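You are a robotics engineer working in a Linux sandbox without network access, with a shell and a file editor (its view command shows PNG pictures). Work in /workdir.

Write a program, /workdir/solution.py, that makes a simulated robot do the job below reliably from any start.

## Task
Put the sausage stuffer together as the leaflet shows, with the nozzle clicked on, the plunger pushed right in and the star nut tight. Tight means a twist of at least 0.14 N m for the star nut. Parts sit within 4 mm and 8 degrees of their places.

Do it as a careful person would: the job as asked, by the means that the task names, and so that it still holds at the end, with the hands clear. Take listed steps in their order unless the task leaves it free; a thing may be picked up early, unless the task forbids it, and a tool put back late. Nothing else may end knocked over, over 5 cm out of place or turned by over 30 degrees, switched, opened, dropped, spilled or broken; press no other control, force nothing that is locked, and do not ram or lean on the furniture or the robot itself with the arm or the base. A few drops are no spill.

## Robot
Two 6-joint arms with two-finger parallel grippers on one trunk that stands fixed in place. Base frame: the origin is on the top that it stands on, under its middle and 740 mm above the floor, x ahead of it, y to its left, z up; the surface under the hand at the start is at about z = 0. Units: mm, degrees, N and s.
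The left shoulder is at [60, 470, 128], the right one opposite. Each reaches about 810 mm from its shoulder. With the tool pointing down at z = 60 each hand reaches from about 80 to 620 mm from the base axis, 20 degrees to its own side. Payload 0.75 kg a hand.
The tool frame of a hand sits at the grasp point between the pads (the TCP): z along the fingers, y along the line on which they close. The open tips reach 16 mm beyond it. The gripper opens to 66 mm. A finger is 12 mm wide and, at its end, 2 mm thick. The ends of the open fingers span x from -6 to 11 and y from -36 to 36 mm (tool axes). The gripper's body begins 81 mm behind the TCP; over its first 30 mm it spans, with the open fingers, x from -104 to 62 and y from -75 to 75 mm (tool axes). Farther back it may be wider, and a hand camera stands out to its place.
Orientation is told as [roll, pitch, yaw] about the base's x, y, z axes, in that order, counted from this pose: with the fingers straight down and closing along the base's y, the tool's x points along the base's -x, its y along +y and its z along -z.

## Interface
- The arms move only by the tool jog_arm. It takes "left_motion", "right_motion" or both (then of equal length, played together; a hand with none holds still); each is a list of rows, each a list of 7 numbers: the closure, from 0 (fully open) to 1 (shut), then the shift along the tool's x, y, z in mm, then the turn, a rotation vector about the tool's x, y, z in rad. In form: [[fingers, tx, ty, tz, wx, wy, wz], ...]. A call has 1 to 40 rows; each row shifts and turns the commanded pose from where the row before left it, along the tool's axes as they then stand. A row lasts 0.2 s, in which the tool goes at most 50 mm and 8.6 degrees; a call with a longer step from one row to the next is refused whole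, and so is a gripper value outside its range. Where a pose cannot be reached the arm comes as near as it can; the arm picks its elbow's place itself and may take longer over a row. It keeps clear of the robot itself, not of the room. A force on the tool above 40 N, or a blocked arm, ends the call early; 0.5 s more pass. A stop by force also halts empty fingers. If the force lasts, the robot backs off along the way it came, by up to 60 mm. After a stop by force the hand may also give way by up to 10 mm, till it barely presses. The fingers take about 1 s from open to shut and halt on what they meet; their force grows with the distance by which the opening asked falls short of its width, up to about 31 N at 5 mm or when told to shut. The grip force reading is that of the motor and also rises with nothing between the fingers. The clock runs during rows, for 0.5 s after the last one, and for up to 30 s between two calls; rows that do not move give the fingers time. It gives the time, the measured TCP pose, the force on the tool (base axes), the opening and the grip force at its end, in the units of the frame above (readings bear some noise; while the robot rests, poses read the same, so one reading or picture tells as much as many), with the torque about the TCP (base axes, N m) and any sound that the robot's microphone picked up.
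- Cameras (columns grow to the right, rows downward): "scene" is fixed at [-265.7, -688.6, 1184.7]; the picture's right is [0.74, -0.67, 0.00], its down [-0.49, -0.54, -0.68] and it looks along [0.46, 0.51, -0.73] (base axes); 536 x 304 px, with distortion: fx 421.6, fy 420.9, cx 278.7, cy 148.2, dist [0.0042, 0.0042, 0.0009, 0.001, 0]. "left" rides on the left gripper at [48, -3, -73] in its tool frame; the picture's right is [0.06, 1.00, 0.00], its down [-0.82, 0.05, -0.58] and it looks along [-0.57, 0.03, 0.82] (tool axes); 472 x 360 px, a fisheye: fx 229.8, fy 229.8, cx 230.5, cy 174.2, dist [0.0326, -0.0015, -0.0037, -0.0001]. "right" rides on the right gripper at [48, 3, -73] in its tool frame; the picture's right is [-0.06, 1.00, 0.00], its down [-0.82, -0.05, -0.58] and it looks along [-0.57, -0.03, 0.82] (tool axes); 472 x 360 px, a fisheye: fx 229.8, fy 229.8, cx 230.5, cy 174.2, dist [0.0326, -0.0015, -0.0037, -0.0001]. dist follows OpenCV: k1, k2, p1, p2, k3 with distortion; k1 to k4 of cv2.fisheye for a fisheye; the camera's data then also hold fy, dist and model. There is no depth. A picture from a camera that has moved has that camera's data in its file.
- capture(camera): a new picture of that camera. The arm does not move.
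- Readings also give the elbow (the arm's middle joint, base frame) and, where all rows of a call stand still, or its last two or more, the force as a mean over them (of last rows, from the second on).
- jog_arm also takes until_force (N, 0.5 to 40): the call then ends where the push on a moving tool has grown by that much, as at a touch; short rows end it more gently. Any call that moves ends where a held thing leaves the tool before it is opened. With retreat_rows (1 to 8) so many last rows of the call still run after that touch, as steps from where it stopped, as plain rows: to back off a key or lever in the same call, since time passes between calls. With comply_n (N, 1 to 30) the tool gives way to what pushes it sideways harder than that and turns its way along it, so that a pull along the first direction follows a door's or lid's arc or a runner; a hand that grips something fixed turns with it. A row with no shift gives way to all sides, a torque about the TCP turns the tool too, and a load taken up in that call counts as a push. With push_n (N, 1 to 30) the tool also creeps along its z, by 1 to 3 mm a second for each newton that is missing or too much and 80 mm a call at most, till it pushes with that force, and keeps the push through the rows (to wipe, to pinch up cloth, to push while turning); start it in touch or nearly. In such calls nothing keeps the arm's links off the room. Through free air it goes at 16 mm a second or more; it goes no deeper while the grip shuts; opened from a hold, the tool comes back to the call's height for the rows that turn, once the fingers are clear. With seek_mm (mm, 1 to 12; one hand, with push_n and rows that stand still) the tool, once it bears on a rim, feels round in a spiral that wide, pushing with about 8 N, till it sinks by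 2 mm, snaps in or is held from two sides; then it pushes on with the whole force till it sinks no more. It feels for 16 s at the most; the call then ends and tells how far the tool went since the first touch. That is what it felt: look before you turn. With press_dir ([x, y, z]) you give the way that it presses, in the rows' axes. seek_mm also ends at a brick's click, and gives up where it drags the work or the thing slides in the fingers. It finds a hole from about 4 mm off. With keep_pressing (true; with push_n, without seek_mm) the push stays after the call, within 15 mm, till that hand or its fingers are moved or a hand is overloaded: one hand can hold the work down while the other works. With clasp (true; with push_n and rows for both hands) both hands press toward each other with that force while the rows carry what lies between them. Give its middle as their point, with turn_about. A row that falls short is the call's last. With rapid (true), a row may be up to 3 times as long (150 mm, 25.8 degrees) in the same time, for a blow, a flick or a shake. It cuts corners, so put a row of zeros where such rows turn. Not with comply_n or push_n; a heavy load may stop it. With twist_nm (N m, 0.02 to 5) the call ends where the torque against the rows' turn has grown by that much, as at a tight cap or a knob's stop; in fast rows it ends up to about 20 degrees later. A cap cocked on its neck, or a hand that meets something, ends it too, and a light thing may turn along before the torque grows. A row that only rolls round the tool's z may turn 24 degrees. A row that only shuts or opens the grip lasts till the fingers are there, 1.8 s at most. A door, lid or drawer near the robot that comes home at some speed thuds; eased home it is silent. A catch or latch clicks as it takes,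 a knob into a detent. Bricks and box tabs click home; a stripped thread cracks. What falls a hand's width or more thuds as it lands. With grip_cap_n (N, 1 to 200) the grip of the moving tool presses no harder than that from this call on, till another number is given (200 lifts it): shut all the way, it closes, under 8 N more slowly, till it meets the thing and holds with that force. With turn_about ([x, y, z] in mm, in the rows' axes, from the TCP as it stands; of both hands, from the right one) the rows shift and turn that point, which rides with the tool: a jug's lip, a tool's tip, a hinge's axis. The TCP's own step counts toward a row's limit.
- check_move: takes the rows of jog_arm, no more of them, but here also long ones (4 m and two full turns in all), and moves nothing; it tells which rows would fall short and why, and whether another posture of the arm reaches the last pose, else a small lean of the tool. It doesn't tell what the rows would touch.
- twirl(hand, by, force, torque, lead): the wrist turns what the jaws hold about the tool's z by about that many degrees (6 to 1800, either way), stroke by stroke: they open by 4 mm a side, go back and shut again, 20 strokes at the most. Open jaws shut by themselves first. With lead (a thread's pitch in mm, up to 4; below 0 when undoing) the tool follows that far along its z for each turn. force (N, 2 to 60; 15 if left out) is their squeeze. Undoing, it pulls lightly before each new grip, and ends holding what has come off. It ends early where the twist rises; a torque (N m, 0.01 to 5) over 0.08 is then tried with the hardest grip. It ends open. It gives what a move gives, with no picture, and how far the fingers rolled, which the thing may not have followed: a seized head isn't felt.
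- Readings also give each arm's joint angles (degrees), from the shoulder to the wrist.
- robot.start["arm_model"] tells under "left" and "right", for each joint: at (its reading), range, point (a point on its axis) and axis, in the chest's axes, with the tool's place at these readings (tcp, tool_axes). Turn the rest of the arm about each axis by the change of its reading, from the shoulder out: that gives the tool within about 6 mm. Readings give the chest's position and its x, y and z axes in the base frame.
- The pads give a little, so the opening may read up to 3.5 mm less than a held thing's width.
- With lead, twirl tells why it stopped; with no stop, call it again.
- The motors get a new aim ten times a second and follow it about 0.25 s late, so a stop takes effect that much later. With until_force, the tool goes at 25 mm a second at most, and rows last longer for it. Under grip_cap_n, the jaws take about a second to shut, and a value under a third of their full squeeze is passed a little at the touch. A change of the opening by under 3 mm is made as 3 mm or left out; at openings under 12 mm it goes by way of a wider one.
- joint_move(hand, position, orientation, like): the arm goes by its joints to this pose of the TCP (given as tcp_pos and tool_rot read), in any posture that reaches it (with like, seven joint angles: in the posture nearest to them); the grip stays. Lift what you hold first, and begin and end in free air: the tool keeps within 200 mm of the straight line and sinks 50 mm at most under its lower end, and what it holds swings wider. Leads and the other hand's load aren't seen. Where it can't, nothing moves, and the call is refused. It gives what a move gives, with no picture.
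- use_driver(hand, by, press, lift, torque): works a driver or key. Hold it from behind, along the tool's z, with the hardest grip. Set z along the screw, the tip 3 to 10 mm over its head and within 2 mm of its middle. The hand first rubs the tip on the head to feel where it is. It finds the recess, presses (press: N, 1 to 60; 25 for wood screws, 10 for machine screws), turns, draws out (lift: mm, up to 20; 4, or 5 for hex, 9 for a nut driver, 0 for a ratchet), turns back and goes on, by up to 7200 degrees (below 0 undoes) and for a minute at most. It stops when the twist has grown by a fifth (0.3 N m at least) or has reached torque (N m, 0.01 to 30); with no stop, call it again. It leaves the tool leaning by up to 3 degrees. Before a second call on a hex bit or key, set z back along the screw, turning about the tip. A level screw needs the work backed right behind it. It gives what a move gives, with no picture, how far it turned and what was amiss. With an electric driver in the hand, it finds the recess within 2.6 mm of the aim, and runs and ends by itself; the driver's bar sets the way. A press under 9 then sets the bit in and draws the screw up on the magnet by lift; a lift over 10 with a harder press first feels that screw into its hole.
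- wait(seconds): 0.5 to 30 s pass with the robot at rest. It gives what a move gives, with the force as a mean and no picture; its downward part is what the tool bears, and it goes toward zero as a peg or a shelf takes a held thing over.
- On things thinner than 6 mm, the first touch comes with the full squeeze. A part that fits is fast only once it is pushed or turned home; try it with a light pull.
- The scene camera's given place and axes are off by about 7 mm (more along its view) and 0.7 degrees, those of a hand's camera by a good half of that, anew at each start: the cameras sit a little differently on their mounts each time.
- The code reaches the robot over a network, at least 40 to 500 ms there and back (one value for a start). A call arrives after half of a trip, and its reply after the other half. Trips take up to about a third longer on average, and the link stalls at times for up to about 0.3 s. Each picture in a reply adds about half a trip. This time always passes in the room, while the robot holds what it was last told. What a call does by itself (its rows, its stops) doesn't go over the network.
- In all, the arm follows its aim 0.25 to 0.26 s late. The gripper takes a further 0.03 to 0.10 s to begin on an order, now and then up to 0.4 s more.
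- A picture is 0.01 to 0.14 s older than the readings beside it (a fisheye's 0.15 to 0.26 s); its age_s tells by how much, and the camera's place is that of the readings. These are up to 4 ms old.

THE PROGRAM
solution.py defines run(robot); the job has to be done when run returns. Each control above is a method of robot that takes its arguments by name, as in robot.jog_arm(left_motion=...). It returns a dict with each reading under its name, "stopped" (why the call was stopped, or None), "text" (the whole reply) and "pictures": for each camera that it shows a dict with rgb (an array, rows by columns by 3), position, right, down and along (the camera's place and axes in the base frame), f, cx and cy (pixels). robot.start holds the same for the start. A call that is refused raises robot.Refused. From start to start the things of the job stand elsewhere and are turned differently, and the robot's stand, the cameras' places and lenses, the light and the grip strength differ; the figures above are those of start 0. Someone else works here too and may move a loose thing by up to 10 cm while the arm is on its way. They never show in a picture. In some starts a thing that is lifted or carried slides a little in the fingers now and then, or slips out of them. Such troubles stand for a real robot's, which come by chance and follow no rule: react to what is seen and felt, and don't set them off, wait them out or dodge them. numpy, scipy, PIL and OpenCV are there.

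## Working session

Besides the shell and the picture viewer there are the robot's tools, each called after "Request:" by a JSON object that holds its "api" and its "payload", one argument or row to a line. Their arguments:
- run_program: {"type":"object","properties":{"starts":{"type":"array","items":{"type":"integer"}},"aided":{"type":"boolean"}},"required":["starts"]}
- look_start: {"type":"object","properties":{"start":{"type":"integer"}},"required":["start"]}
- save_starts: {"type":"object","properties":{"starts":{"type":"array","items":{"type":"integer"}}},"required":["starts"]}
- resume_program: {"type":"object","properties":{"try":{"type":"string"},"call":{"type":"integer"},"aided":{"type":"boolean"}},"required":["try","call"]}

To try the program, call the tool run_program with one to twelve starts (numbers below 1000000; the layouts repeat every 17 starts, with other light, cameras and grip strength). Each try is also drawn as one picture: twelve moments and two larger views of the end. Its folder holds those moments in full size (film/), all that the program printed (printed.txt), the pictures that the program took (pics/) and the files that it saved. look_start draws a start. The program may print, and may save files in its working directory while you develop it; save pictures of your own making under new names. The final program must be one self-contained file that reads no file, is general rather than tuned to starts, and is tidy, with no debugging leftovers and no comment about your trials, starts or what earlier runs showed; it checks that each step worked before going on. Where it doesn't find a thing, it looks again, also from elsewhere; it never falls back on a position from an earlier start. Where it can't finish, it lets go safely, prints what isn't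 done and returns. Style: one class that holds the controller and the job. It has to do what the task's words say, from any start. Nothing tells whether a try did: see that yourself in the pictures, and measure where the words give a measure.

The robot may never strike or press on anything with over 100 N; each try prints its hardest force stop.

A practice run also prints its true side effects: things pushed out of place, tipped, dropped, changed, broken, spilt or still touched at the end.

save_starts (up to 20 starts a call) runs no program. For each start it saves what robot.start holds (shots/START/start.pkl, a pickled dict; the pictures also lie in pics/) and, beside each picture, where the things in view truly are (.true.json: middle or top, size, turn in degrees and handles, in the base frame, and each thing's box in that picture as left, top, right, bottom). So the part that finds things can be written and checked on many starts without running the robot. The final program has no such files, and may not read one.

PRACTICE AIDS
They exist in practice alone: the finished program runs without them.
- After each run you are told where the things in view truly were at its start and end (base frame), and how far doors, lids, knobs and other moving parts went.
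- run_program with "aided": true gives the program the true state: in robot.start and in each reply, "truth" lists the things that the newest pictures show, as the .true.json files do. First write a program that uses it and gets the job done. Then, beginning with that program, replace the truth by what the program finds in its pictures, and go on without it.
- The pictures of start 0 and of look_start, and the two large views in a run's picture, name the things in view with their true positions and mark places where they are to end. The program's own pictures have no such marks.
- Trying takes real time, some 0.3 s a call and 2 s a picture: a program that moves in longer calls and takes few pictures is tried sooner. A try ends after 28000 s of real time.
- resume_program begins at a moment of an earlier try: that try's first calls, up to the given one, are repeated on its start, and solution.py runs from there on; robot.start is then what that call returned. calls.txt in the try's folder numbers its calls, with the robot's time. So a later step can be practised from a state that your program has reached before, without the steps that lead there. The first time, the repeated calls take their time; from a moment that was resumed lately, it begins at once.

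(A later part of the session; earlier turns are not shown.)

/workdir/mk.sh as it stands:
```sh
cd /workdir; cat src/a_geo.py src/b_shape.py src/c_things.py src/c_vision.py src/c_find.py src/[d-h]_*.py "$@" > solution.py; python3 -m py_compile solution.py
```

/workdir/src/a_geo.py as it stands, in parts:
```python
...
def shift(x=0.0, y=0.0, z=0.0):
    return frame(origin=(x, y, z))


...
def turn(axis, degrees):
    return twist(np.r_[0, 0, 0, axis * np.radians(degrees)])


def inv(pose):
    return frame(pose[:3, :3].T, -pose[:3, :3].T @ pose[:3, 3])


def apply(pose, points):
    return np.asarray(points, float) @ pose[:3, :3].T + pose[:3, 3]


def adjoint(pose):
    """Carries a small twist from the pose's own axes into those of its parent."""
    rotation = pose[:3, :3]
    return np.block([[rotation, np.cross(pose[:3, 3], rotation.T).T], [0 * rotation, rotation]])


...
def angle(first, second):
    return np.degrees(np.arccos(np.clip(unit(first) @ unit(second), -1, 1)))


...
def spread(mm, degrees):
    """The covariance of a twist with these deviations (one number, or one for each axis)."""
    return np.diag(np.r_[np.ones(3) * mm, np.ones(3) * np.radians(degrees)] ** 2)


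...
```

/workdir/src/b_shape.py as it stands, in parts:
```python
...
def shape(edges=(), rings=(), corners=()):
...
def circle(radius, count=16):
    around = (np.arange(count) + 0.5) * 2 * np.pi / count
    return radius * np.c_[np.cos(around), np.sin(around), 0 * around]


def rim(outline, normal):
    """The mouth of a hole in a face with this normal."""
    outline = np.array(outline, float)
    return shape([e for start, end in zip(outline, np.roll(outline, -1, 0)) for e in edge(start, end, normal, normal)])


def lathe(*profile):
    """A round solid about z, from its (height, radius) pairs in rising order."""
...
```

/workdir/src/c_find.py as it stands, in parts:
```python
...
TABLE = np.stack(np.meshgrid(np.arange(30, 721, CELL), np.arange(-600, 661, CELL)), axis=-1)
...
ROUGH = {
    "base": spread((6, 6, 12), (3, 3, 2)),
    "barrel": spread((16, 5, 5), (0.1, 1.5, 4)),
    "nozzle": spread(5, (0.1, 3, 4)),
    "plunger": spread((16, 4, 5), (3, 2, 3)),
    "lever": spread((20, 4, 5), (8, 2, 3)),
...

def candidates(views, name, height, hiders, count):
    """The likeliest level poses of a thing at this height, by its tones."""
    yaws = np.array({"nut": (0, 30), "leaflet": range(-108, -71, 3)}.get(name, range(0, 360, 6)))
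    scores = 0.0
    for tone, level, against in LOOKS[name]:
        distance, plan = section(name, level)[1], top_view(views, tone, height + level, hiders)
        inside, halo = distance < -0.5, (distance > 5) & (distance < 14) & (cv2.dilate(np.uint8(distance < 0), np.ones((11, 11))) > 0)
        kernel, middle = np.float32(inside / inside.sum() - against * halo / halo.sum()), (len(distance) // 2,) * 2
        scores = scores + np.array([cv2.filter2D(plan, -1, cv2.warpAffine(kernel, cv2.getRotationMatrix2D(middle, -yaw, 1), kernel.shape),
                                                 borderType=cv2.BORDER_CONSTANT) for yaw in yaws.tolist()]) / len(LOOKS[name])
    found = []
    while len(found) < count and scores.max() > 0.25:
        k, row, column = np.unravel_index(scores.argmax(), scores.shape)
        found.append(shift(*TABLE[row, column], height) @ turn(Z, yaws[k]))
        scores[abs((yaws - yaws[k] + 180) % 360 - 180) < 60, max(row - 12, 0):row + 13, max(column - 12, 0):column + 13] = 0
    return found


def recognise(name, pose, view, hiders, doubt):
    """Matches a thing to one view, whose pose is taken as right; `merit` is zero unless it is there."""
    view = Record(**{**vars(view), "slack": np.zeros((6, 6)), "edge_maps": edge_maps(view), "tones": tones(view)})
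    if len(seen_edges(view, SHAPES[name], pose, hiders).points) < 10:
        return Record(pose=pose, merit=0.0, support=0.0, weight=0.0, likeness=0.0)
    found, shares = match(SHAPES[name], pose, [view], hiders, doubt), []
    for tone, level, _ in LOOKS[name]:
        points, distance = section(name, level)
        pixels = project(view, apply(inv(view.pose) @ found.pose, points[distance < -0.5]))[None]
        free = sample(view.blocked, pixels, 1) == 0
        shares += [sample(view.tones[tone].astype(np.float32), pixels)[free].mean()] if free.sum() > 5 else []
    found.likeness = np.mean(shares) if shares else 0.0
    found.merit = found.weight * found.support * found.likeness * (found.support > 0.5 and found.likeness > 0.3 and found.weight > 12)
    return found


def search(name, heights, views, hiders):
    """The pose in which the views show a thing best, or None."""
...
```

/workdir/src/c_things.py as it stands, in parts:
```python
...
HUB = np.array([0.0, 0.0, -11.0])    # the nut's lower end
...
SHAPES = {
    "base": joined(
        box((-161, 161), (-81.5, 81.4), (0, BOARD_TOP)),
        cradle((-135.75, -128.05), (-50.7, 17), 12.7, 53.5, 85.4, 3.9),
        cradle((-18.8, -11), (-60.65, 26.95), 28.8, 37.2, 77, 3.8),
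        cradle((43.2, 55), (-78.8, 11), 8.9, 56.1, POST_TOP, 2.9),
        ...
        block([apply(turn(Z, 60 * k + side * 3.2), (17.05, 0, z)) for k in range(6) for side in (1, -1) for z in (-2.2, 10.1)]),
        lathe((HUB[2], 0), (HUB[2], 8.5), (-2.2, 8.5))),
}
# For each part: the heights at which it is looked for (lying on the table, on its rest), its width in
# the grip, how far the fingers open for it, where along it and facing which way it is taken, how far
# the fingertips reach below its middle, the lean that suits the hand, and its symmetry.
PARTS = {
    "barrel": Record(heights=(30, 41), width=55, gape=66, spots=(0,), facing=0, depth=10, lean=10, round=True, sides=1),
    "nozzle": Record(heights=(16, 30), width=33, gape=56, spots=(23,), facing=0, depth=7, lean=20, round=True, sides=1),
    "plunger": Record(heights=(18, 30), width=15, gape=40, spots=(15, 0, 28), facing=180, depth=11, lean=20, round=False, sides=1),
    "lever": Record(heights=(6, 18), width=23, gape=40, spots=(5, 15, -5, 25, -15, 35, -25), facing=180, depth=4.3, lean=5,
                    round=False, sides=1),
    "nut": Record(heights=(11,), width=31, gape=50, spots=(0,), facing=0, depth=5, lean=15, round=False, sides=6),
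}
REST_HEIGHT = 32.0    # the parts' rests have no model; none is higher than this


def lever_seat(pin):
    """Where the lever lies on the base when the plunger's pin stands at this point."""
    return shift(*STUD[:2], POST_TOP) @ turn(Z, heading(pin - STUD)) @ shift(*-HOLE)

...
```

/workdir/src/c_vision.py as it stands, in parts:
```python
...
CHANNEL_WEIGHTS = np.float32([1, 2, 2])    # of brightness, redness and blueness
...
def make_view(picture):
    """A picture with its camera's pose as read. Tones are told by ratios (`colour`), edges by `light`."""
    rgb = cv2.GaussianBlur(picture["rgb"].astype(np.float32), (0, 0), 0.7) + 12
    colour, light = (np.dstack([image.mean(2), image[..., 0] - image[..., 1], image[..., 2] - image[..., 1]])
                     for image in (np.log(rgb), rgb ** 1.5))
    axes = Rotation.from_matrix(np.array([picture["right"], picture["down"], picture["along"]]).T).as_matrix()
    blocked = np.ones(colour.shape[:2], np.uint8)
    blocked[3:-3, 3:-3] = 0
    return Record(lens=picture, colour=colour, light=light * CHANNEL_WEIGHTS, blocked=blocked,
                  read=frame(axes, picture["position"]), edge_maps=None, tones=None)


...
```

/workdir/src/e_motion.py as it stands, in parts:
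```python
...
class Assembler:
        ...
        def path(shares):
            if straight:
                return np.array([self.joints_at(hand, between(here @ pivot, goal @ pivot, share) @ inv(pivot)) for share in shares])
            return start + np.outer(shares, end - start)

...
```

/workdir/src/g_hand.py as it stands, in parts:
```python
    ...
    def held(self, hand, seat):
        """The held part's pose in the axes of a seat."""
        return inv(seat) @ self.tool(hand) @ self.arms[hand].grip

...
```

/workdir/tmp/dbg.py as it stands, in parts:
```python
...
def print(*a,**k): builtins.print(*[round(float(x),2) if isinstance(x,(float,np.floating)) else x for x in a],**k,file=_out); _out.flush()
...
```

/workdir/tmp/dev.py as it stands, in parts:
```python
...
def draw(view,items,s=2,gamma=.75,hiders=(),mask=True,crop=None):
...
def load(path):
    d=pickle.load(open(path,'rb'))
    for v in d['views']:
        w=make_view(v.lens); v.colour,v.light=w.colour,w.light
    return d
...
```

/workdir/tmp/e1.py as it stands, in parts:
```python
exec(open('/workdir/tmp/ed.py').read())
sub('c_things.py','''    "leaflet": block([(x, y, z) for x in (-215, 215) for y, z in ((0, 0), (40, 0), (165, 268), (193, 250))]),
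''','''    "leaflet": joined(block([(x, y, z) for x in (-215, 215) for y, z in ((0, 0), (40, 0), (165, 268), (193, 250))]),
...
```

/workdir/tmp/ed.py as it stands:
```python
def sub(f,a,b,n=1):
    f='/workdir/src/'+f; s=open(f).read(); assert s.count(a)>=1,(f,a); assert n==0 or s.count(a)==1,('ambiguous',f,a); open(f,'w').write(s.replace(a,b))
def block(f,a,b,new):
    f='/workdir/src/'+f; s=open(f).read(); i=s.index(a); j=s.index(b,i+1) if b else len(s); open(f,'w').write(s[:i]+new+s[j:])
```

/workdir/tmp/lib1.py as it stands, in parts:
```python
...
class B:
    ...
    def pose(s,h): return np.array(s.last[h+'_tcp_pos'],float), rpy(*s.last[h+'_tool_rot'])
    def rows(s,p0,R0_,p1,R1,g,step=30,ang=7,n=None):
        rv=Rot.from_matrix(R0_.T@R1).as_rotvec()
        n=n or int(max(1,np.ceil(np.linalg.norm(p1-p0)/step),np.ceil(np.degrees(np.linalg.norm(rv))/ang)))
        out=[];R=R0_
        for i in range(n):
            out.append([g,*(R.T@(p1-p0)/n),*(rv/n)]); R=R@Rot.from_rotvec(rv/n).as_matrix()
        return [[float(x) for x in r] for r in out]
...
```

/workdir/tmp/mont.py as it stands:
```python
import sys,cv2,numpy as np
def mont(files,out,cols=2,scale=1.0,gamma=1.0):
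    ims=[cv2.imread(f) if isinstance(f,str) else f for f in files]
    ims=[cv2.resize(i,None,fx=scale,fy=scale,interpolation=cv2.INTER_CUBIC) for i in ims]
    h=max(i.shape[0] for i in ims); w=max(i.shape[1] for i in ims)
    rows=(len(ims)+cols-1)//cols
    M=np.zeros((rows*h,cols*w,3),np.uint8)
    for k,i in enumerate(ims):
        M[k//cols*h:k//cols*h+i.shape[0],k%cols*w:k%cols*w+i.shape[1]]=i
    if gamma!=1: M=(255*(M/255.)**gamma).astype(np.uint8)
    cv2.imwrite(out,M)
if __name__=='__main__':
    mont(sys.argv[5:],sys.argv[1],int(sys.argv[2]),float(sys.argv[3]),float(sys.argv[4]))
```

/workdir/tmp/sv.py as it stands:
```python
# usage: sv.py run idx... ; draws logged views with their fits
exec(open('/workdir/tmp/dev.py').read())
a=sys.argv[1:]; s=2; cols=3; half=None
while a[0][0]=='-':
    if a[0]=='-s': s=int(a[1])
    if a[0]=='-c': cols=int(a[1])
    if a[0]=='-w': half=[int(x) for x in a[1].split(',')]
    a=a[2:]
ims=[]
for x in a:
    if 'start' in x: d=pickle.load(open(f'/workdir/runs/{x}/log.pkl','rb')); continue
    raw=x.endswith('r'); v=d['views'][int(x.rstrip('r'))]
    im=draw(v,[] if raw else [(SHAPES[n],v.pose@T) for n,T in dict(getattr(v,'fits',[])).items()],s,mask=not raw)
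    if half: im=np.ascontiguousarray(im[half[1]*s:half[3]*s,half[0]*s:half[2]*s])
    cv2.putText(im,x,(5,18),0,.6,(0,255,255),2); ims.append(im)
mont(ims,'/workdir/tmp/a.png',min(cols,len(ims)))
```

```bash
cd /workdir && cat > tmp/t_att.py <<'EOF'
exec(open('/workdir/tmp/dev.py').read())
import re
def nut_atts(pose):
    out=[]
    for tilt,yaws in ((0,(0,30)),(180,(0,30)),(90,range(0,360,45)),(54,range(0,360,45))):
        att=turn(X,tilt); h=-apply(att,np.concatenate(SHAPES['nut'].corners))[:,2].min(); c=adjoint(inv(att))
        out+=[(tilt,h,shift(*pose[:2,3],h)@turn(Z,y)@att,c@spread((4,4,1.5),(1,1,15))@c.T) for y in yaws]
    return out
def test(run,ids):
    d=pickle.load(open(f'/workdir/runs/{run}/log.pkl','rb'))
    for i in ids:
        v=d['views'][i]; w=make_view(v.lens); v.colour,v.light=w.colour,w.light
        fits=dict(getattr(v,'fits',[]))
        P=v.pose@fits['nut'] if 'nut' in fits else v.places['nut']
        hid=[(SHAPES[n],p) for n,p in v.places.items() if n!='nut']
        t=time.time(); best={}
        for tilt,h,p,D in nut_atts(P):
            f=recognise('nut',p,v,hid,D); sc=f.support-((f.pose[2,3]-h)/12)**2
            if tilt not in best or sc>best[tilt][0]: best[tilt]=(sc,f.support,f.weight,f.pose[2,3]-h)
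        print(run[-2:],i,'d%.0f'%np.linalg.norm(P[:3,3]-v.pose[:3,3]),'sl%.0f'%angle(v.pose[:3,3]-P[:3,3],Z),' | '.join('%d: %.2f s%.2f w%d dz%+.1f'%(k,*x) for k,x in best.items()),'->',max(best,key=best.get),'%.1fs'%(time.time()-t))
def ids(run,a,b,n=5):
    L=open(f'/workdir/runs/{run}/dbg.txt',errors='ignore').read(); L=L[re.search(a,L).start():]
    return [int(m[2]) for m in re.finditer(r'(located|spot)#(\d+) .* nut',L)][:n]
for run in ['039_start43','039_start46','039_start47','039_start44','039_start45','039_start48']:
    test(run,ids(run,'INJECT drop nut',None,4))
for run in ['034_start24','034_start26','033_start25']: test(run,ids(run,'MARK',None,4))
EOF
python3 tmp/t_att.py
```

```text
43 48 d405 sl54 0: 0.11 s0.12 w3 dz+1.2 | 180: 0.17 s0.18 w6 dz-1.5 | 90: 0.24 s0.27 w8 dz+2.1 | 54: 0.24 s0.24 w4 dz+0.6 -> 54 1.0s
43 49 d456 sl49 0: 0.64 s0.66 w19 dz-1.4 | 180: 0.61 s0.61 w20 dz-0.8 | 90: 0.71 s0.74 w22 dz+1.9 | 54: 0.89 s0.89 w20 dz+0.4 -> 54 1.1s
43 50 d485 sl61 0: 0.32 s0.32 w5 dz-0.8 | 180: 0.28 s0.31 w4 dz-1.9 | 90: 0.33 s0.43 w9 dz+3.8 | 54: 0.36 s0.40 w3 dz+2.3 -> 54 0.9s
43 52 d408 sl53 0: 0.23 s0.23 w7 dz-0.0 | 180: 0.26 s0.26 w7 dz+0.6 | 90: 0.39 s0.39 w12 dz-0.7 | 54: 0.38 s0.43 w13 dz+2.5 -> 90 1.1s
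46 146 d292 sl6 0: 0.63 s0.63 w13 dz-0.3 | 180: 0.55 s0.55 w19 dz+0.4 | 90: 0.67 s0.68 w28 dz+0.6 | 54: 0.54 s0.54 w18 dz+0.0 -> 90 1.1s
46 147 d155 sl34 0: 0.43 s0.43 w32 dz-0.0 | 180: 0.40 s0.41 w38 dz-0.6 | 90: 0.53 s0.53 w47 dz-0.3 | 54: 0.45 s0.46 w38 dz-1.1 -> 90 1.1s
46 148 d308 sl11 0: 0.67 s0.70 w13 dz-2.0 | 180: 0.54 s0.55 w16 dz-0.9 | 90: 0.50 s0.50 w21 dz-0.2 | 54: 0.60 s0.60 w20 dz-0.1 -> 0 1.1s
46 149 d304 sl11 0: 0.70 s0.71 w14 dz-1.4 | 180: 0.51 s0.51 w15 dz+0.0 | 90: 0.46 s0.46 w19 dz+0.0 | 54: 0.59 s0.59 w20 dz-0.2 -> 0 1.1s
47 48 d308 sl21 0: 0.62 s0.62 w20 dz-0.7 | 180: 0.52 s0.52 w23 dz+0.2 | 90: 0.59 s0.59 w26 dz+0.0 | 54: 0.62 s0.62 w23 dz+0.0 -> 0 1.1s
47 49 d291 sl21 0: 0.52 s0.58 w19 dz-2.8 | 180: 0.48 s0.48 w21 dz+0.2 | 90: 0.62 s0.62 w28 dz-0.0 | 54: 0.57 s0.57 w22 dz+0.0 -> 90 1.1s
47 52 d167 sl25 0: 0.47 s0.48 w31 dz+0.4 | 180: 0.42 s0.42 w35 dz+0.4 | 90: 0.55 s0.58 w52 dz-1.8 | 54: 0.44 s0.45 w39 dz+1.5 -> 90 1.1s
47 53 d116 sl42 0: 0.36 s0.36 w33 dz+0.5 | 180: 0.16 s0.38 w47 dz+5.6 | 90: 0.52 s0.52 w63 dz+0.6 | 54: 0.47 s0.47 w37 dz-1.0 -> 90 1.2s
44 49 d294 sl13 0: 0.85 s0.89 w27 dz-2.3 | 180: 0.64 s0.65 w26 dz+0.4 | 90: 0.40 s0.40 w15 dz-0.2 | 54: 0.63 s0.65 w26 dz-1.6 -> 0 1.0s
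44 50 d293 sl11 0: 0.85 s0.85 w25 dz-0.4 | 180: 0.70 s0.70 w30 dz+0.0 | 90: 0.43 s0.44 w20 dz-0.9 | 54: 0.63 s0.63 w27 dz-0.1 -> 0 1.1s
44 53 d152 sl26 0: 0.58 s0.81 w55 dz-5.7 | 180: 0.68 s0.68 w63 dz+1.0 | 90: 0.43 s0.43 w38 dz-0.2 | 54: 0.42 s0.44 w37 dz-1.3 -> 180 1.1s
44 54 d125 sl32 0: 0.54 s0.81 w68 dz-6.3 | 180: 0.68 s0.70 w80 dz+1.7 | 90: 0.38 s0.39 w37 dz-1.2 | 54: 0.41 s0.44 w44 dz-1.9 -> 180 1.1s
45 48 d279 sl11 0: 0.86 s0.86 w27 dz-1.0 | 180: 0.70 s0.70 w30 dz+0.2 | 90: 0.45 s0.46 w22 dz-1.0 | 54: 0.65 s0.67 w31 dz-1.8 -> 0 1.1s
45 49 d301 sl21 0: 0.72 s0.72 w25 dz-0.3 | 180: 0.65 s0.65 w30 dz+0.2 | 90: 0.49 s0.49 w21 dz-0.9 | 54: 0.69 s0.69 w29 dz+0.7 -> 0 1.1s
45 52 d162 sl25 0: 0.56 s0.79 w50 dz-5.7 | 180: 0.75 s0.75 w64 dz+0.4 | 90: 0.51 s0.51 w43 dz+0.2 | 54: 0.52 s0.52 w42 dz-0.0 -> 180 1.1s
45 53 d130 sl32 0: 0.47 s0.77 w62 dz-6.5 | 180: 0.73 s0.74 w80 dz+0.5 | 90: 0.37 s0.48 w49 dz-4.1 | 54: 0.40 s0.47 w46 dz-3.1 -> 180 1.0s
48 48 d286 sl20 0: 0.70 s0.71 w23 dz-1.5 | 180: 0.55 s0.56 w24 dz-1.3 | 90: 0.41 s0.42 w19 dz+1.4 | 54: 0.67 s0.67 w26 dz+0.8 -> 0 1.2s
48 51 d151 sl25 0: 0.82 s0.83 w53 dz-1.5 | 180: 0.49 s0.52 w46 dz+2.2 | 90: 0.41 s0.44 w39 dz-2.2 | 54: 0.55 s0.55 w38 dz-0.0 -> 0 1.1s
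48 52 d121 sl32 0: 0.78 s0.79 w68 dz-1.5 | 180: 0.33 s0.65 w77 dz+6.8 | 90: 0.46 s0.48 w52 dz+1.5 | 54: 0.50 s0.60 w49 dz-3.8 -> 0 1.0s
48 53 d94 sl43 0: 0.71 s0.73 w80 dz-1.6 | 180: 0.36 s0.46 w63 dz+3.8 | 90: 0.44 s0.44 w53 dz-0.5 | 54: 0.42 s0.43 w49 dz-1.5 -> 0 1.1s
24 38 d298 sl19 0: 0.75 s0.77 w24 dz-1.9 | 180: 0.58 s0.59 w27 dz+1.1 | 90: 0.36 s0.36 w16 dz+0.1 | 54: 0.63 s0.63 w25 dz+0.1 -> 0 1.2s
24 130 d287 sl20 0: 0.74 s0.74 w26 dz-0.1 | 180: 0.55 s0.58 w28 dz+2.3 | 90: 0.34 s0.34 w15 dz+0.0 | 54: 0.63 s0.63 w25 dz+0.2 -> 0 1.0s
24 131 d154 sl33 0: 0.75 s0.80 w56 dz-2.7 | 180: 0.45 s0.67 w63 dz+5.5 | 90: 0.45 s0.47 w40 dz+1.4 | 54: 0.53 s0.53 w40 dz-1.0 -> 0 1.0s
24 132 d124 sl42 0: 0.73 s0.78 w68 dz-2.8 | 180: 0.47 s0.58 w62 dz+4.0 | 90: 0.38 s0.40 w42 dz-1.6 | 54: 0.40 s0.40 w45 dz-0.7 -> 0 1.0s
26 38 d302 sl21 0: 0.72 s0.72 w25 dz-0.1 | 180: 0.53 s0.55 w25 dz-1.7 | 90: 0.38 s0.38 w17 dz+1.1 | 54: 0.64 s0.65 w25 dz+1.0 -> 0 1.2s
26 41 d159 sl29 0: 0.75 s0.80 w52 dz-2.5 | 180: 0.49 s0.58 w51 dz+3.6 | 90: 0.33 s0.34 w29 dz+1.1 | 54: 0.53 s0.53 w38 dz-0.6 -> 0 1.1s
26 42 d132 sl37 0: 0.69 s0.76 w61 dz-3.2 | 180: 0.51 s0.61 w65 dz+3.8 | 90: 0.33 s0.35 w34 dz-1.8 | 54: 0.40 s0.41 w38 dz-1.3 -> 0 1.1s
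26 43 d105 sl48 0: 0.82 s0.89 w33 dz-3.0 | 180: 0.36 s0.36 w20 dz+0.4 | 90: 0.41 s0.44 w29 dz-2.1 | 54: 0.33 s0.35 w29 dz-1.4 -> 0 0.9s
25 34 d293 sl20 0: 0.77 s0.77 w27 dz-0.2 | 180: 0.55 s0.58 w28 dz+2.1 | 90: 0.37 s0.37 w14 dz+0.4 | 54: 0.64 s0.66 w28 dz+1.2 -> 0 1.0s
25 85 d286 sl21 0: 0.76 s0.76 w27 dz+0.1 | 180: 0.55 s0.58 w28 dz+2.2 | 90: 0.40 s0.40 w18 dz-0.2 | 54: 0.62 s0.62 w24 dz+0.4 -> 0 1.1s
25 86 d146 sl33 0: 0.77 s0.77 w57 dz-0.1 | 180: 0.27 s0.54 w52 dz+6.2 | 90: 0.39 s0.40 w35 dz+1.2 | 54: 0.52 s0.52 w45 dz+0.5 -> 0 1.1s
25 87 d119 sl42 0: 0.76 s0.76 w69 dz-0.2 | 180: 0.39 s0.51 w55 dz+4.1 | 90: 0.39 s0.40 w43 dz+1.2 | 54: 0.44 s0.47 w35 dz-2.0 -> 0 1.2s
```

```bash
cd /workdir && cat > tmp/t_att2.py <<'EOF'
exec(open('/workdir/tmp/t_att.py').read().split('def test')[0])
ims=[]
for run,i in (('039_start47',52),('039_start47',53),('039_start47',63),('039_start46',147),('039_start44',54),('039_start48',52)):
    d=pickle.load(open(f'/workdir/runs/{run}/log.pkl','rb'))
    v=d['views'][i]; w=make_view(v.lens); v.colour,v.light=w.colour,w.light
    P=v.pose@dict(v.fits)['nut']; hid=[(SHAPES[n],p) for n,p in v.places.items() if n!='nut']
    f=max([(recognise('nut',p,v,hid,D),h) for t,h,p,D in nut_atts(P)],key=lambda x:x[0].support-((x[0].pose[2,3]-x[1])/12)**2)[0]
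    print(f.support,f.pose[:3,3],f.pose[:3,2])
    ims.append(draw(v,[(SHAPES['nut'],f.pose)],5,gamma=.5,mask=False,crop=(f.pose[:3,3],50)))
mont(ims,'/workdir/tmp/a.png',3)
EOF
python3 tmp/t_att2.py
```

```text
0.5761419976447167 [413.69 182.56  13.44] [-0.04 -1.   -0.  ]
0.5223408850938919 [413.5  184.    15.81] [-0.06 -1.   -0.02]
0.5018738782441432 [410.57 176.78  11.56] [0.39 0.68 0.63]
0.5295418185571924 [443.05 362.56  14.94] [-1.    0.04 -0.02]
0.7026558661292515 [421.24 353.77  11.75] [ 0.03  0.   -1.  ]
0.7944858902984286 [550.11 229.76   9.47] [-0.02 -0.03  1.  ]
```

View /workdir/tmp/a.png

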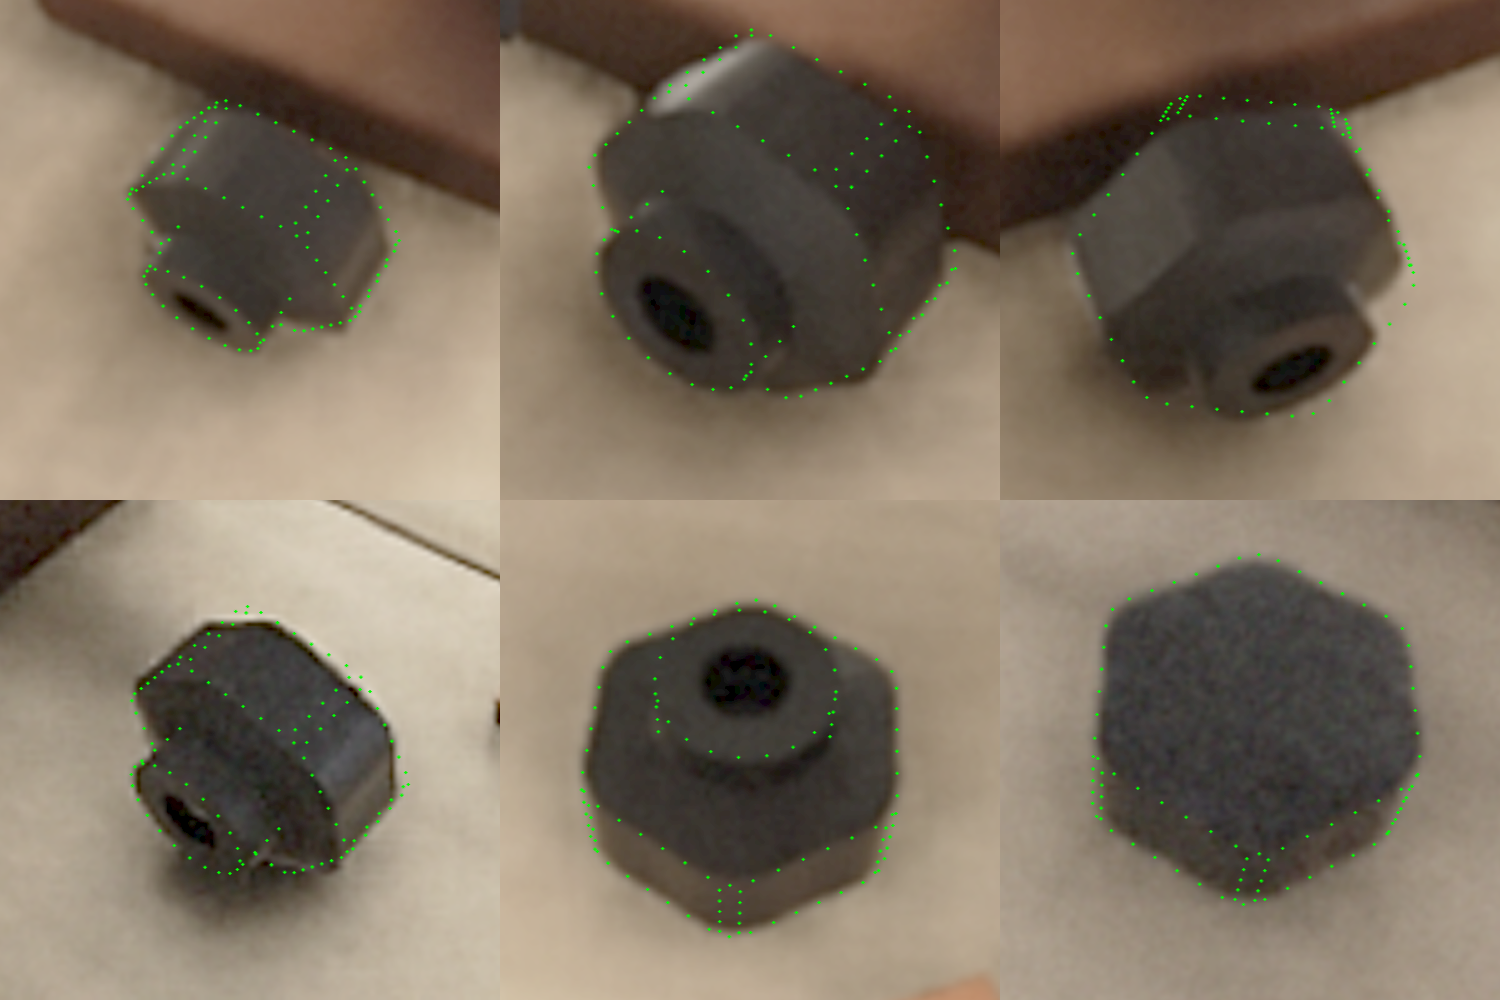

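```bash
cd /workdir && awk '/INJECT drop nut/{f=1} f' runs/039_start43/dbg.txt | sed 's/  */ /g' | cut -c1-110 | head -24; python3 tmp/sv.py -s 1 -c 4 039_start43 46r 47r 48 49 50 51r 52 53r
```

```text
Setback INJECT drop nut
Setback TRUTH [([455.0, 281.0, 16.0], -81.0, 90)]
Setback while moving the nut aside: dropped
377s [243] aim 0 20 300.0
 base#48 left sup 0.94 w 56 [-0.7 -0.2 -0.8 -0. 0.1 0. ]
 located#48 s0.54 w15 l1.00 [149.7 98.2 59.5] ypr 6.1 -1.0 2.6 nut
382s [246] aim 0 10 300.0
 base#49 left sup 0.88 w 68 [ 1. 0.1 0.5 0. -0.1 0. ]
 located#49 s0.69 w20 l1.00 [459.1 284.3 11.3] ypr 9.5 0.0 0.1 nut
388s [249] aim 0 20 300.0
 base#50 left sup 0.91 w 102 [-0.7 -0.4 -0.4 -0.1 0.1 0. ]
 located#50 s0.58 w15 l1.00 [613.3 -7.5 54.1] ypr -28.9 0.3 -2.0 nut
397s [253] aim 0 50 300.0
 base#51 right sup 0.73 w 227 [ 1.8 1.6 1.5 0.7 0.2 -0.2]
408s [257] aim 0 10 300.0
 base#52 left sup 0.90 w 88 [-0.4 -0.5 -1. -0.3 0.2 -0.1]
 located#52 s0.56 w18 l1.00 [706.5 367.4 61.4] ypr -12.6 -0.7 0.9 nut
411s [260] aim 0 40 300.0
 base#53 left sup 0.00 w 0 [0. 0. 0. 0. 0. 0.]
 located#53 s0.60 w17 l0.97 [701.9 464. 53.6] ypr -0.2 -0.6 0.4 nut
416s [263] aim 0 40 300.0
 base#54 left sup 0.72 w 23 [-4. 7.6 -3.8 0.4 0.6 0.3]
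 located#54 s0.54 w20 l0.34 [515.5 215. 18.5] ypr -28.0 1.5 1.2 nut
420s [266] aim 0 20 300.0
```

View /workdir/tmp/a.png

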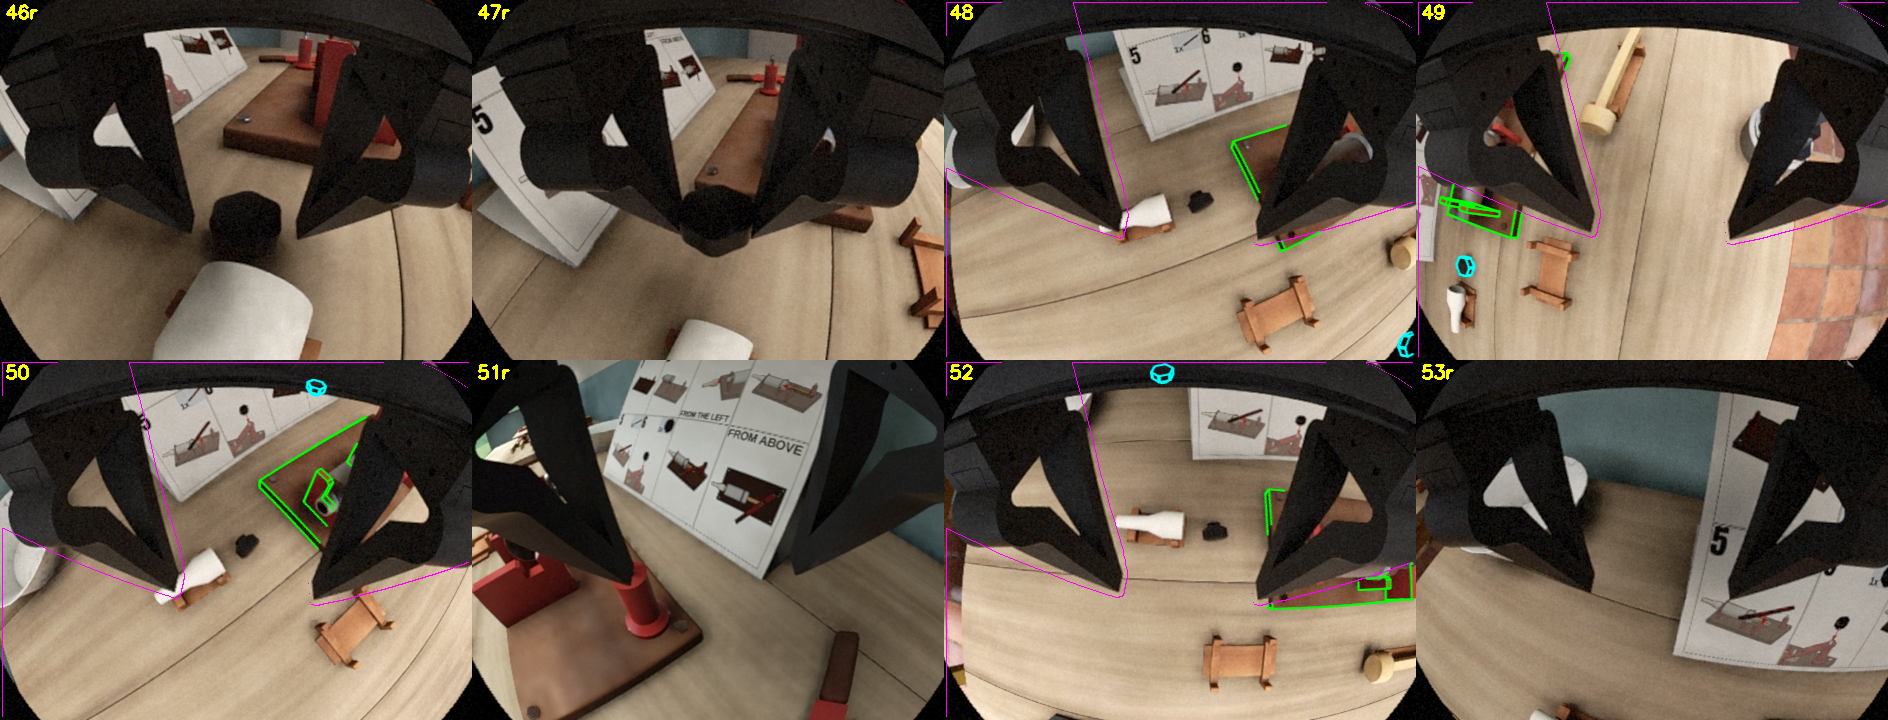

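```bash
cd /workdir && cat > tmp/t_dark.py <<'EOF'
import glob,cv2,numpy as np,json,sys
sys.path.insert(0,'tmp')
from mont import mont
ims=[];rows=[]
for r in sorted(glob.glob('runs/03[01345]_start*')+glob.glob('runs/039_start*')):
    for h in('left','right'):
        fs=sorted(glob.glob(f'{r}/pics/*_{h}.png'))[:14]
        m=np.max([cv2.imread(f,0) for f in fs],0)
        j=json.load(open(fs[0][:-3]+'json'))
        col=m[:,215:250].max(1); dark=np.nonzero(col>70)[0].max()
        yy,xx=np.mgrid[:360,:472]; rad=np.hypot(xx-j['cx'],yy-j['cy'])
        rr=[k for k in range(230,300) if (m[(abs(rad-k)<1)&(yy<120)]>60).mean()>.7]
        rows.append((dark,max(rr) if rr else 0,round(j['f']),round(j['cy']),r[5:],h))
        if dark<350 and len(ims)<8: ims.append(cv2.cvtColor(m,8))
rows.sort(); print(rows[:12]); print(sorted((r[1],r[2]) for r in rows)[::8])
mont(ims,'tmp/a.png',4)
EOF
python3 tmp/t_dark.py 2>&1 | tail -5
```

```text
  rr=[k for k in range(230,300) if (m[(abs(rad-k)<1)&(yy<120)]>60).mean()>.7]
numpy/_core/_methods.py:144: RuntimeWarning: invalid value encountered in scalar divide
  ret = ret.dtype.type(ret / rcount)
[(np.int64(330), 265, 230, 174, '034_start27', 'right'), (np.int64(332), 265, 230, 174, '039_start43', 'left'), (np.int64(343), 266, 230, 174, '034_start28', 'right'), (np.int64(349), 265, 230, 174, '035_start37', 'left'), (np.int64(359), 264, 230, 174, '030_start1', 'right'), (np.int64(359), 264, 230, 174, '030_start8', 'left'), (np.int64(359), 264, 230, 174, '030_start8', 'right'), (np.int64(359), 264, 230, 174, '031_start14', 'right'), (np.int64(359), 264, 230, 174, '031_start16', 'right'), (np.int64(359), 264, 230, 174, '031_start17', 'right'), (np.int64(359), 264, 230, 174, '033_start20', 'left'), (np.int64(359), 264, 230, 174, '033_start20',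 'right')]
[(264, 230), (264, 230), (264, 230), (265, 230), (265, 230), (265, 230), (265, 230), (265, 230), (265, 230), (266, 230)]
```

View /workdir/tmp/a.png

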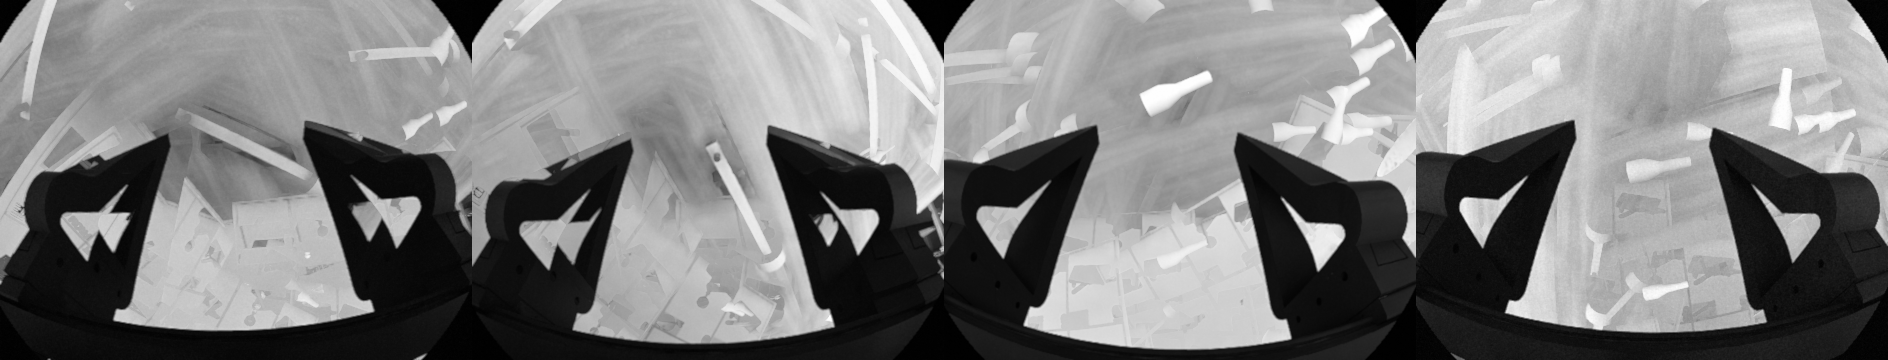

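```bash
cd /workdir && python3 - <<'EOF'
exec(open('/workdir/tmp/ed.py').read())
# masks
sub('c_vision.py','''    blocked = np.ones(colour.shape[:2], np.uint8)
    blocked[3:-3, 3:-3] = 0
    return Record(lens=picture, colour=colour, light=light * CHANNEL_WEIGHTS, blocked=blocked,
''','''    rows, columns = np.indices(rgb.shape[:2])
    free = np.hypot(columns - picture["cx"], rows - picture["cy"]) < 1.13 * picture["f"]    # the lens's circle
    foot = 42 if np.percentile(picture["rgb"][-6:], 90) < 45 else 3    # the gripper's body may show at the lower edge
    free[:3] = free[-foot:] = free[:, :3] = free[:, -3:] = False
    return Record(lens=picture, colour=colour, light=light * CHANNEL_WEIGHTS, blocked=np.uint8(~free),
''')
sub('c_things.py','''        lathe((HUB[2], 0), (HUB[2], 8.5), (-2.2, 8.5))),
''','''        lathe((HUB[2], 0), (HUB[2], 8.5), (-2.2, 8.5)), rim(circle(4.15, 10) + HUB, -Z)),
''')
block('c_things.py','# For each part: the heights','REST_HEIGHT','''# For each part: the heights at which it is looked for (lying on the table, on its rest), its width in
# the grip, how far the fingers open for it, where along it and facing which way it is taken, how far
# the fingertips reach below its middle, the lean that suits the hand, its symmetry, and the share of
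# its edges that shows at least when it is held.
PARTS = {
    "barrel": Record(heights=(30, 41), width=55, gape=66, spots=(0,), facing=0, depth=10, lean=10,
                     round=True, sides=1, shows=0.5),
    "nozzle": Record(heights=(16, 30), width=33, gape=56, spots=(23,), facing=0, depth=7, lean=20,
                     round=True, sides=1, shows=0.65),
    "plunger": Record(heights=(18, 30), width=15, gape=40, spots=(15, 0, 28), facing=180, depth=11, lean=20,
                      round=False, sides=1, shows=0.45),
    "lever": Record(heights=(6, 18), width=23, gape=40, spots=(5, 15, -5, 25, -15, 35, -25), facing=180, depth=4.3, lean=5,
                    round=False, sides=1, shows=0.6),
    "nut": Record(heights=(11,), width=31, gape=50, spots=(0,), facing=0, depth=5, lean=15,
                  round=False, sides=6, shows=0.42),
}
''')
EOF
cat > tmp/t_cand.py <<'EOF'
exec(open('/workdir/tmp/dev.py').read())
import re,inspect
src=open('/workdir/src/c_find.py').read(); a=src.index('def candidates'); b=src.index('def recognise')
exec(src[a:b].replace("found.append(shift(*TABLE[row, column], height) @ turn(Z, yaws[k]))","found.append((scores.max(),shift(*TABLE[row, column], height) @ turn(Z, yaws[k])))"))
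def test(run,ids):
    d=pickle.load(open(f'/workdir/runs/{run}/log.pkl','rb'))
    for i in ids:
        v=d['views'][i]; w=make_view(v.lens); v.colour,v.light=w.colour,w.light; v.blocked=v.blocked|w.blocked
        hid=[(SHAPES[n],p) for n,p in v.places.items() if n!='nut']; out=[]
        for sc,p in candidates([v],'nut',11,hid,4):
            f=recognise('nut',p,v,hid,ROUGH['nut']); out.append('(%d,%d) c%.2f s%.2f w%d l%.2f'%(*p[:2,3],sc,f.support,f.weight,f.likeness))
        print(run[-2:],i,' | '.join(out))
def ids(run,a,n=5):
    L=open(f'/workdir/runs/{run}/dbg.txt',errors='ignore').read(); L=L[re.search(a,L).start():]
    return [int(m[2]) for m in re.finditer(r'(located)#(\d+) .* nut',L)][:n]
test('039_start43',range(48,57))
for run in ['039_start46','039_start47','039_start44','034_start24','034_start26','034_start27','033_start25']: test(run,ids(run,'INJECT drop nut' if '039' in run else 'MARK',3))
EOF
python3 tmp/t_cand.py
```

```text
43 48 (459,285) c0.78 s0.44 w14 l0.84 | (279,42) c0.26 s0.54 w13 l0.10
43 49 (459,285) c0.73 s0.69 w20 l1.00 | (51,9) c0.34 s0.35 w8 l0.42 | (576,153) c0.31 s0.47 w5 l0.79
43 50 (459,285) c0.79 s0.39 w13 l0.80 | (612,531) c0.58 s0.46 w11 l0.78
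43 51 (627,-102) c0.35 s0.38 w15 l0.24
43 52 (459,285) c0.77 s0.45 w14 l0.84 | (684,489) c0.57 s0.45 w13 l0.95
43 53 (711,480) c0.34 s0.55 w11 l0.99
43 54 (513,219) c0.47 s0.54 w17 l0.37 | (624,516) c0.44 s0.47 w18 l0.57 | (663,489) c0.38 s0.41 w16 l0.68
43 55 (459,285) c0.70 s0.42 w11 l0.69 | (705,486) c0.48 s0.53 w17 l1.00 | (618,519) c0.45 s0.44 w14 l0.80 | (657,495) c0.41 s0.52 w17 l0.88
43 56 (459,279) c0.68 s0.43 w13 l0.75 | (513,222) c0.37 s0.46 w14 l0.29 | (489,360) c0.29 s0.63 w16 l0.51
46 146 (441,363) c0.68 s0.65 w12 l0.70
46 148 (444,363) c0.71 s0.68 w12 l0.78
46 149 (444,363) c0.71 s0.71 w13 l0.77
47 48 (414,177) c0.90 s0.58 w19 l0.98 | (552,480) c0.28 s0.37 w11 l0.43
47 49 (414,180) c0.91 s0.54 w19 l0.96 | (618,450) c0.32 s0.25 w6 l0.14 | (552,477) c0.30 s0.31 w10 l0.50
47 54 (414,177) c0.91 s0.58 w20 l0.97 | (630,447) c0.35 s0.30 w7 l0.49 | (555,477) c0.30 s0.41 w13 l0.47
44 49 (420,354) c0.92 s0.90 w26 l0.97 | (669,498) c0.37 s0.36 w10 l0.53 | (624,513) c0.33 s0.36 w11 l0.39
44 50 (420,354) c0.92 s0.92 w27 l0.97
44 58 (420,354) c0.91 s0.90 w26 l0.98
24 38 (546,423) c0.90 s0.76 w27 l0.99
24 130 (546,423) c0.91 s0.73 w24 l0.99
24 138 (123,171) c0.89 s0.89 w27 l0.95 | (48,375) c0.49 s0.39 w10 l1.00 | (147,453) c0.36 s0.34 w10 l0.98
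26 38 (477,288) c0.92 s0.75 w26 l0.99
26 46 (156,-54) c0.92 s0.81 w25 l0.99 | (150,-417) c0.38 s0.40 w12 l1.00 | (114,-369) c0.36 s0.63 w11 l1.00 | (156,-456) c0.26 s0.27 w8 l0.95
26 54 (255,-321) c0.92 s0.89 w27 l0.98 | (45,-378) c0.45 s0.38 w11 l0.98 | (135,-519) c0.35 s0.32 w8 l1.00
27 33 (435,387) c0.94 s0.89 w30 l0.97 | (678,492) c0.49 s0.51 w15 l0.87 | (633,507) c0.41 s0.46 w10 l0.47
27 41 (246,30) c0.92 s0.74 w27 l0.99
27 49 (291,-321) c0.90 s0.93 w29 l0.98 | (72,-387) c0.40 s0.41 w12 l1.00 | (150,-516) c0.39 s0.43 w13 l0.99 | (42,6) c0.32 s0.45 w5 l1.00
25 34 (516,369) c0.95 s0.77 w27 l1.00
25 85 (516,366) c0.94 s0.75 w27 l0.99
25 107 (126,216) c0.92 s0.76 w26 l0.97 | (141,411) c0.44 s0.34 w10 l1.00 | (45,411) c0.36 s0.41 w10 l1.00
```

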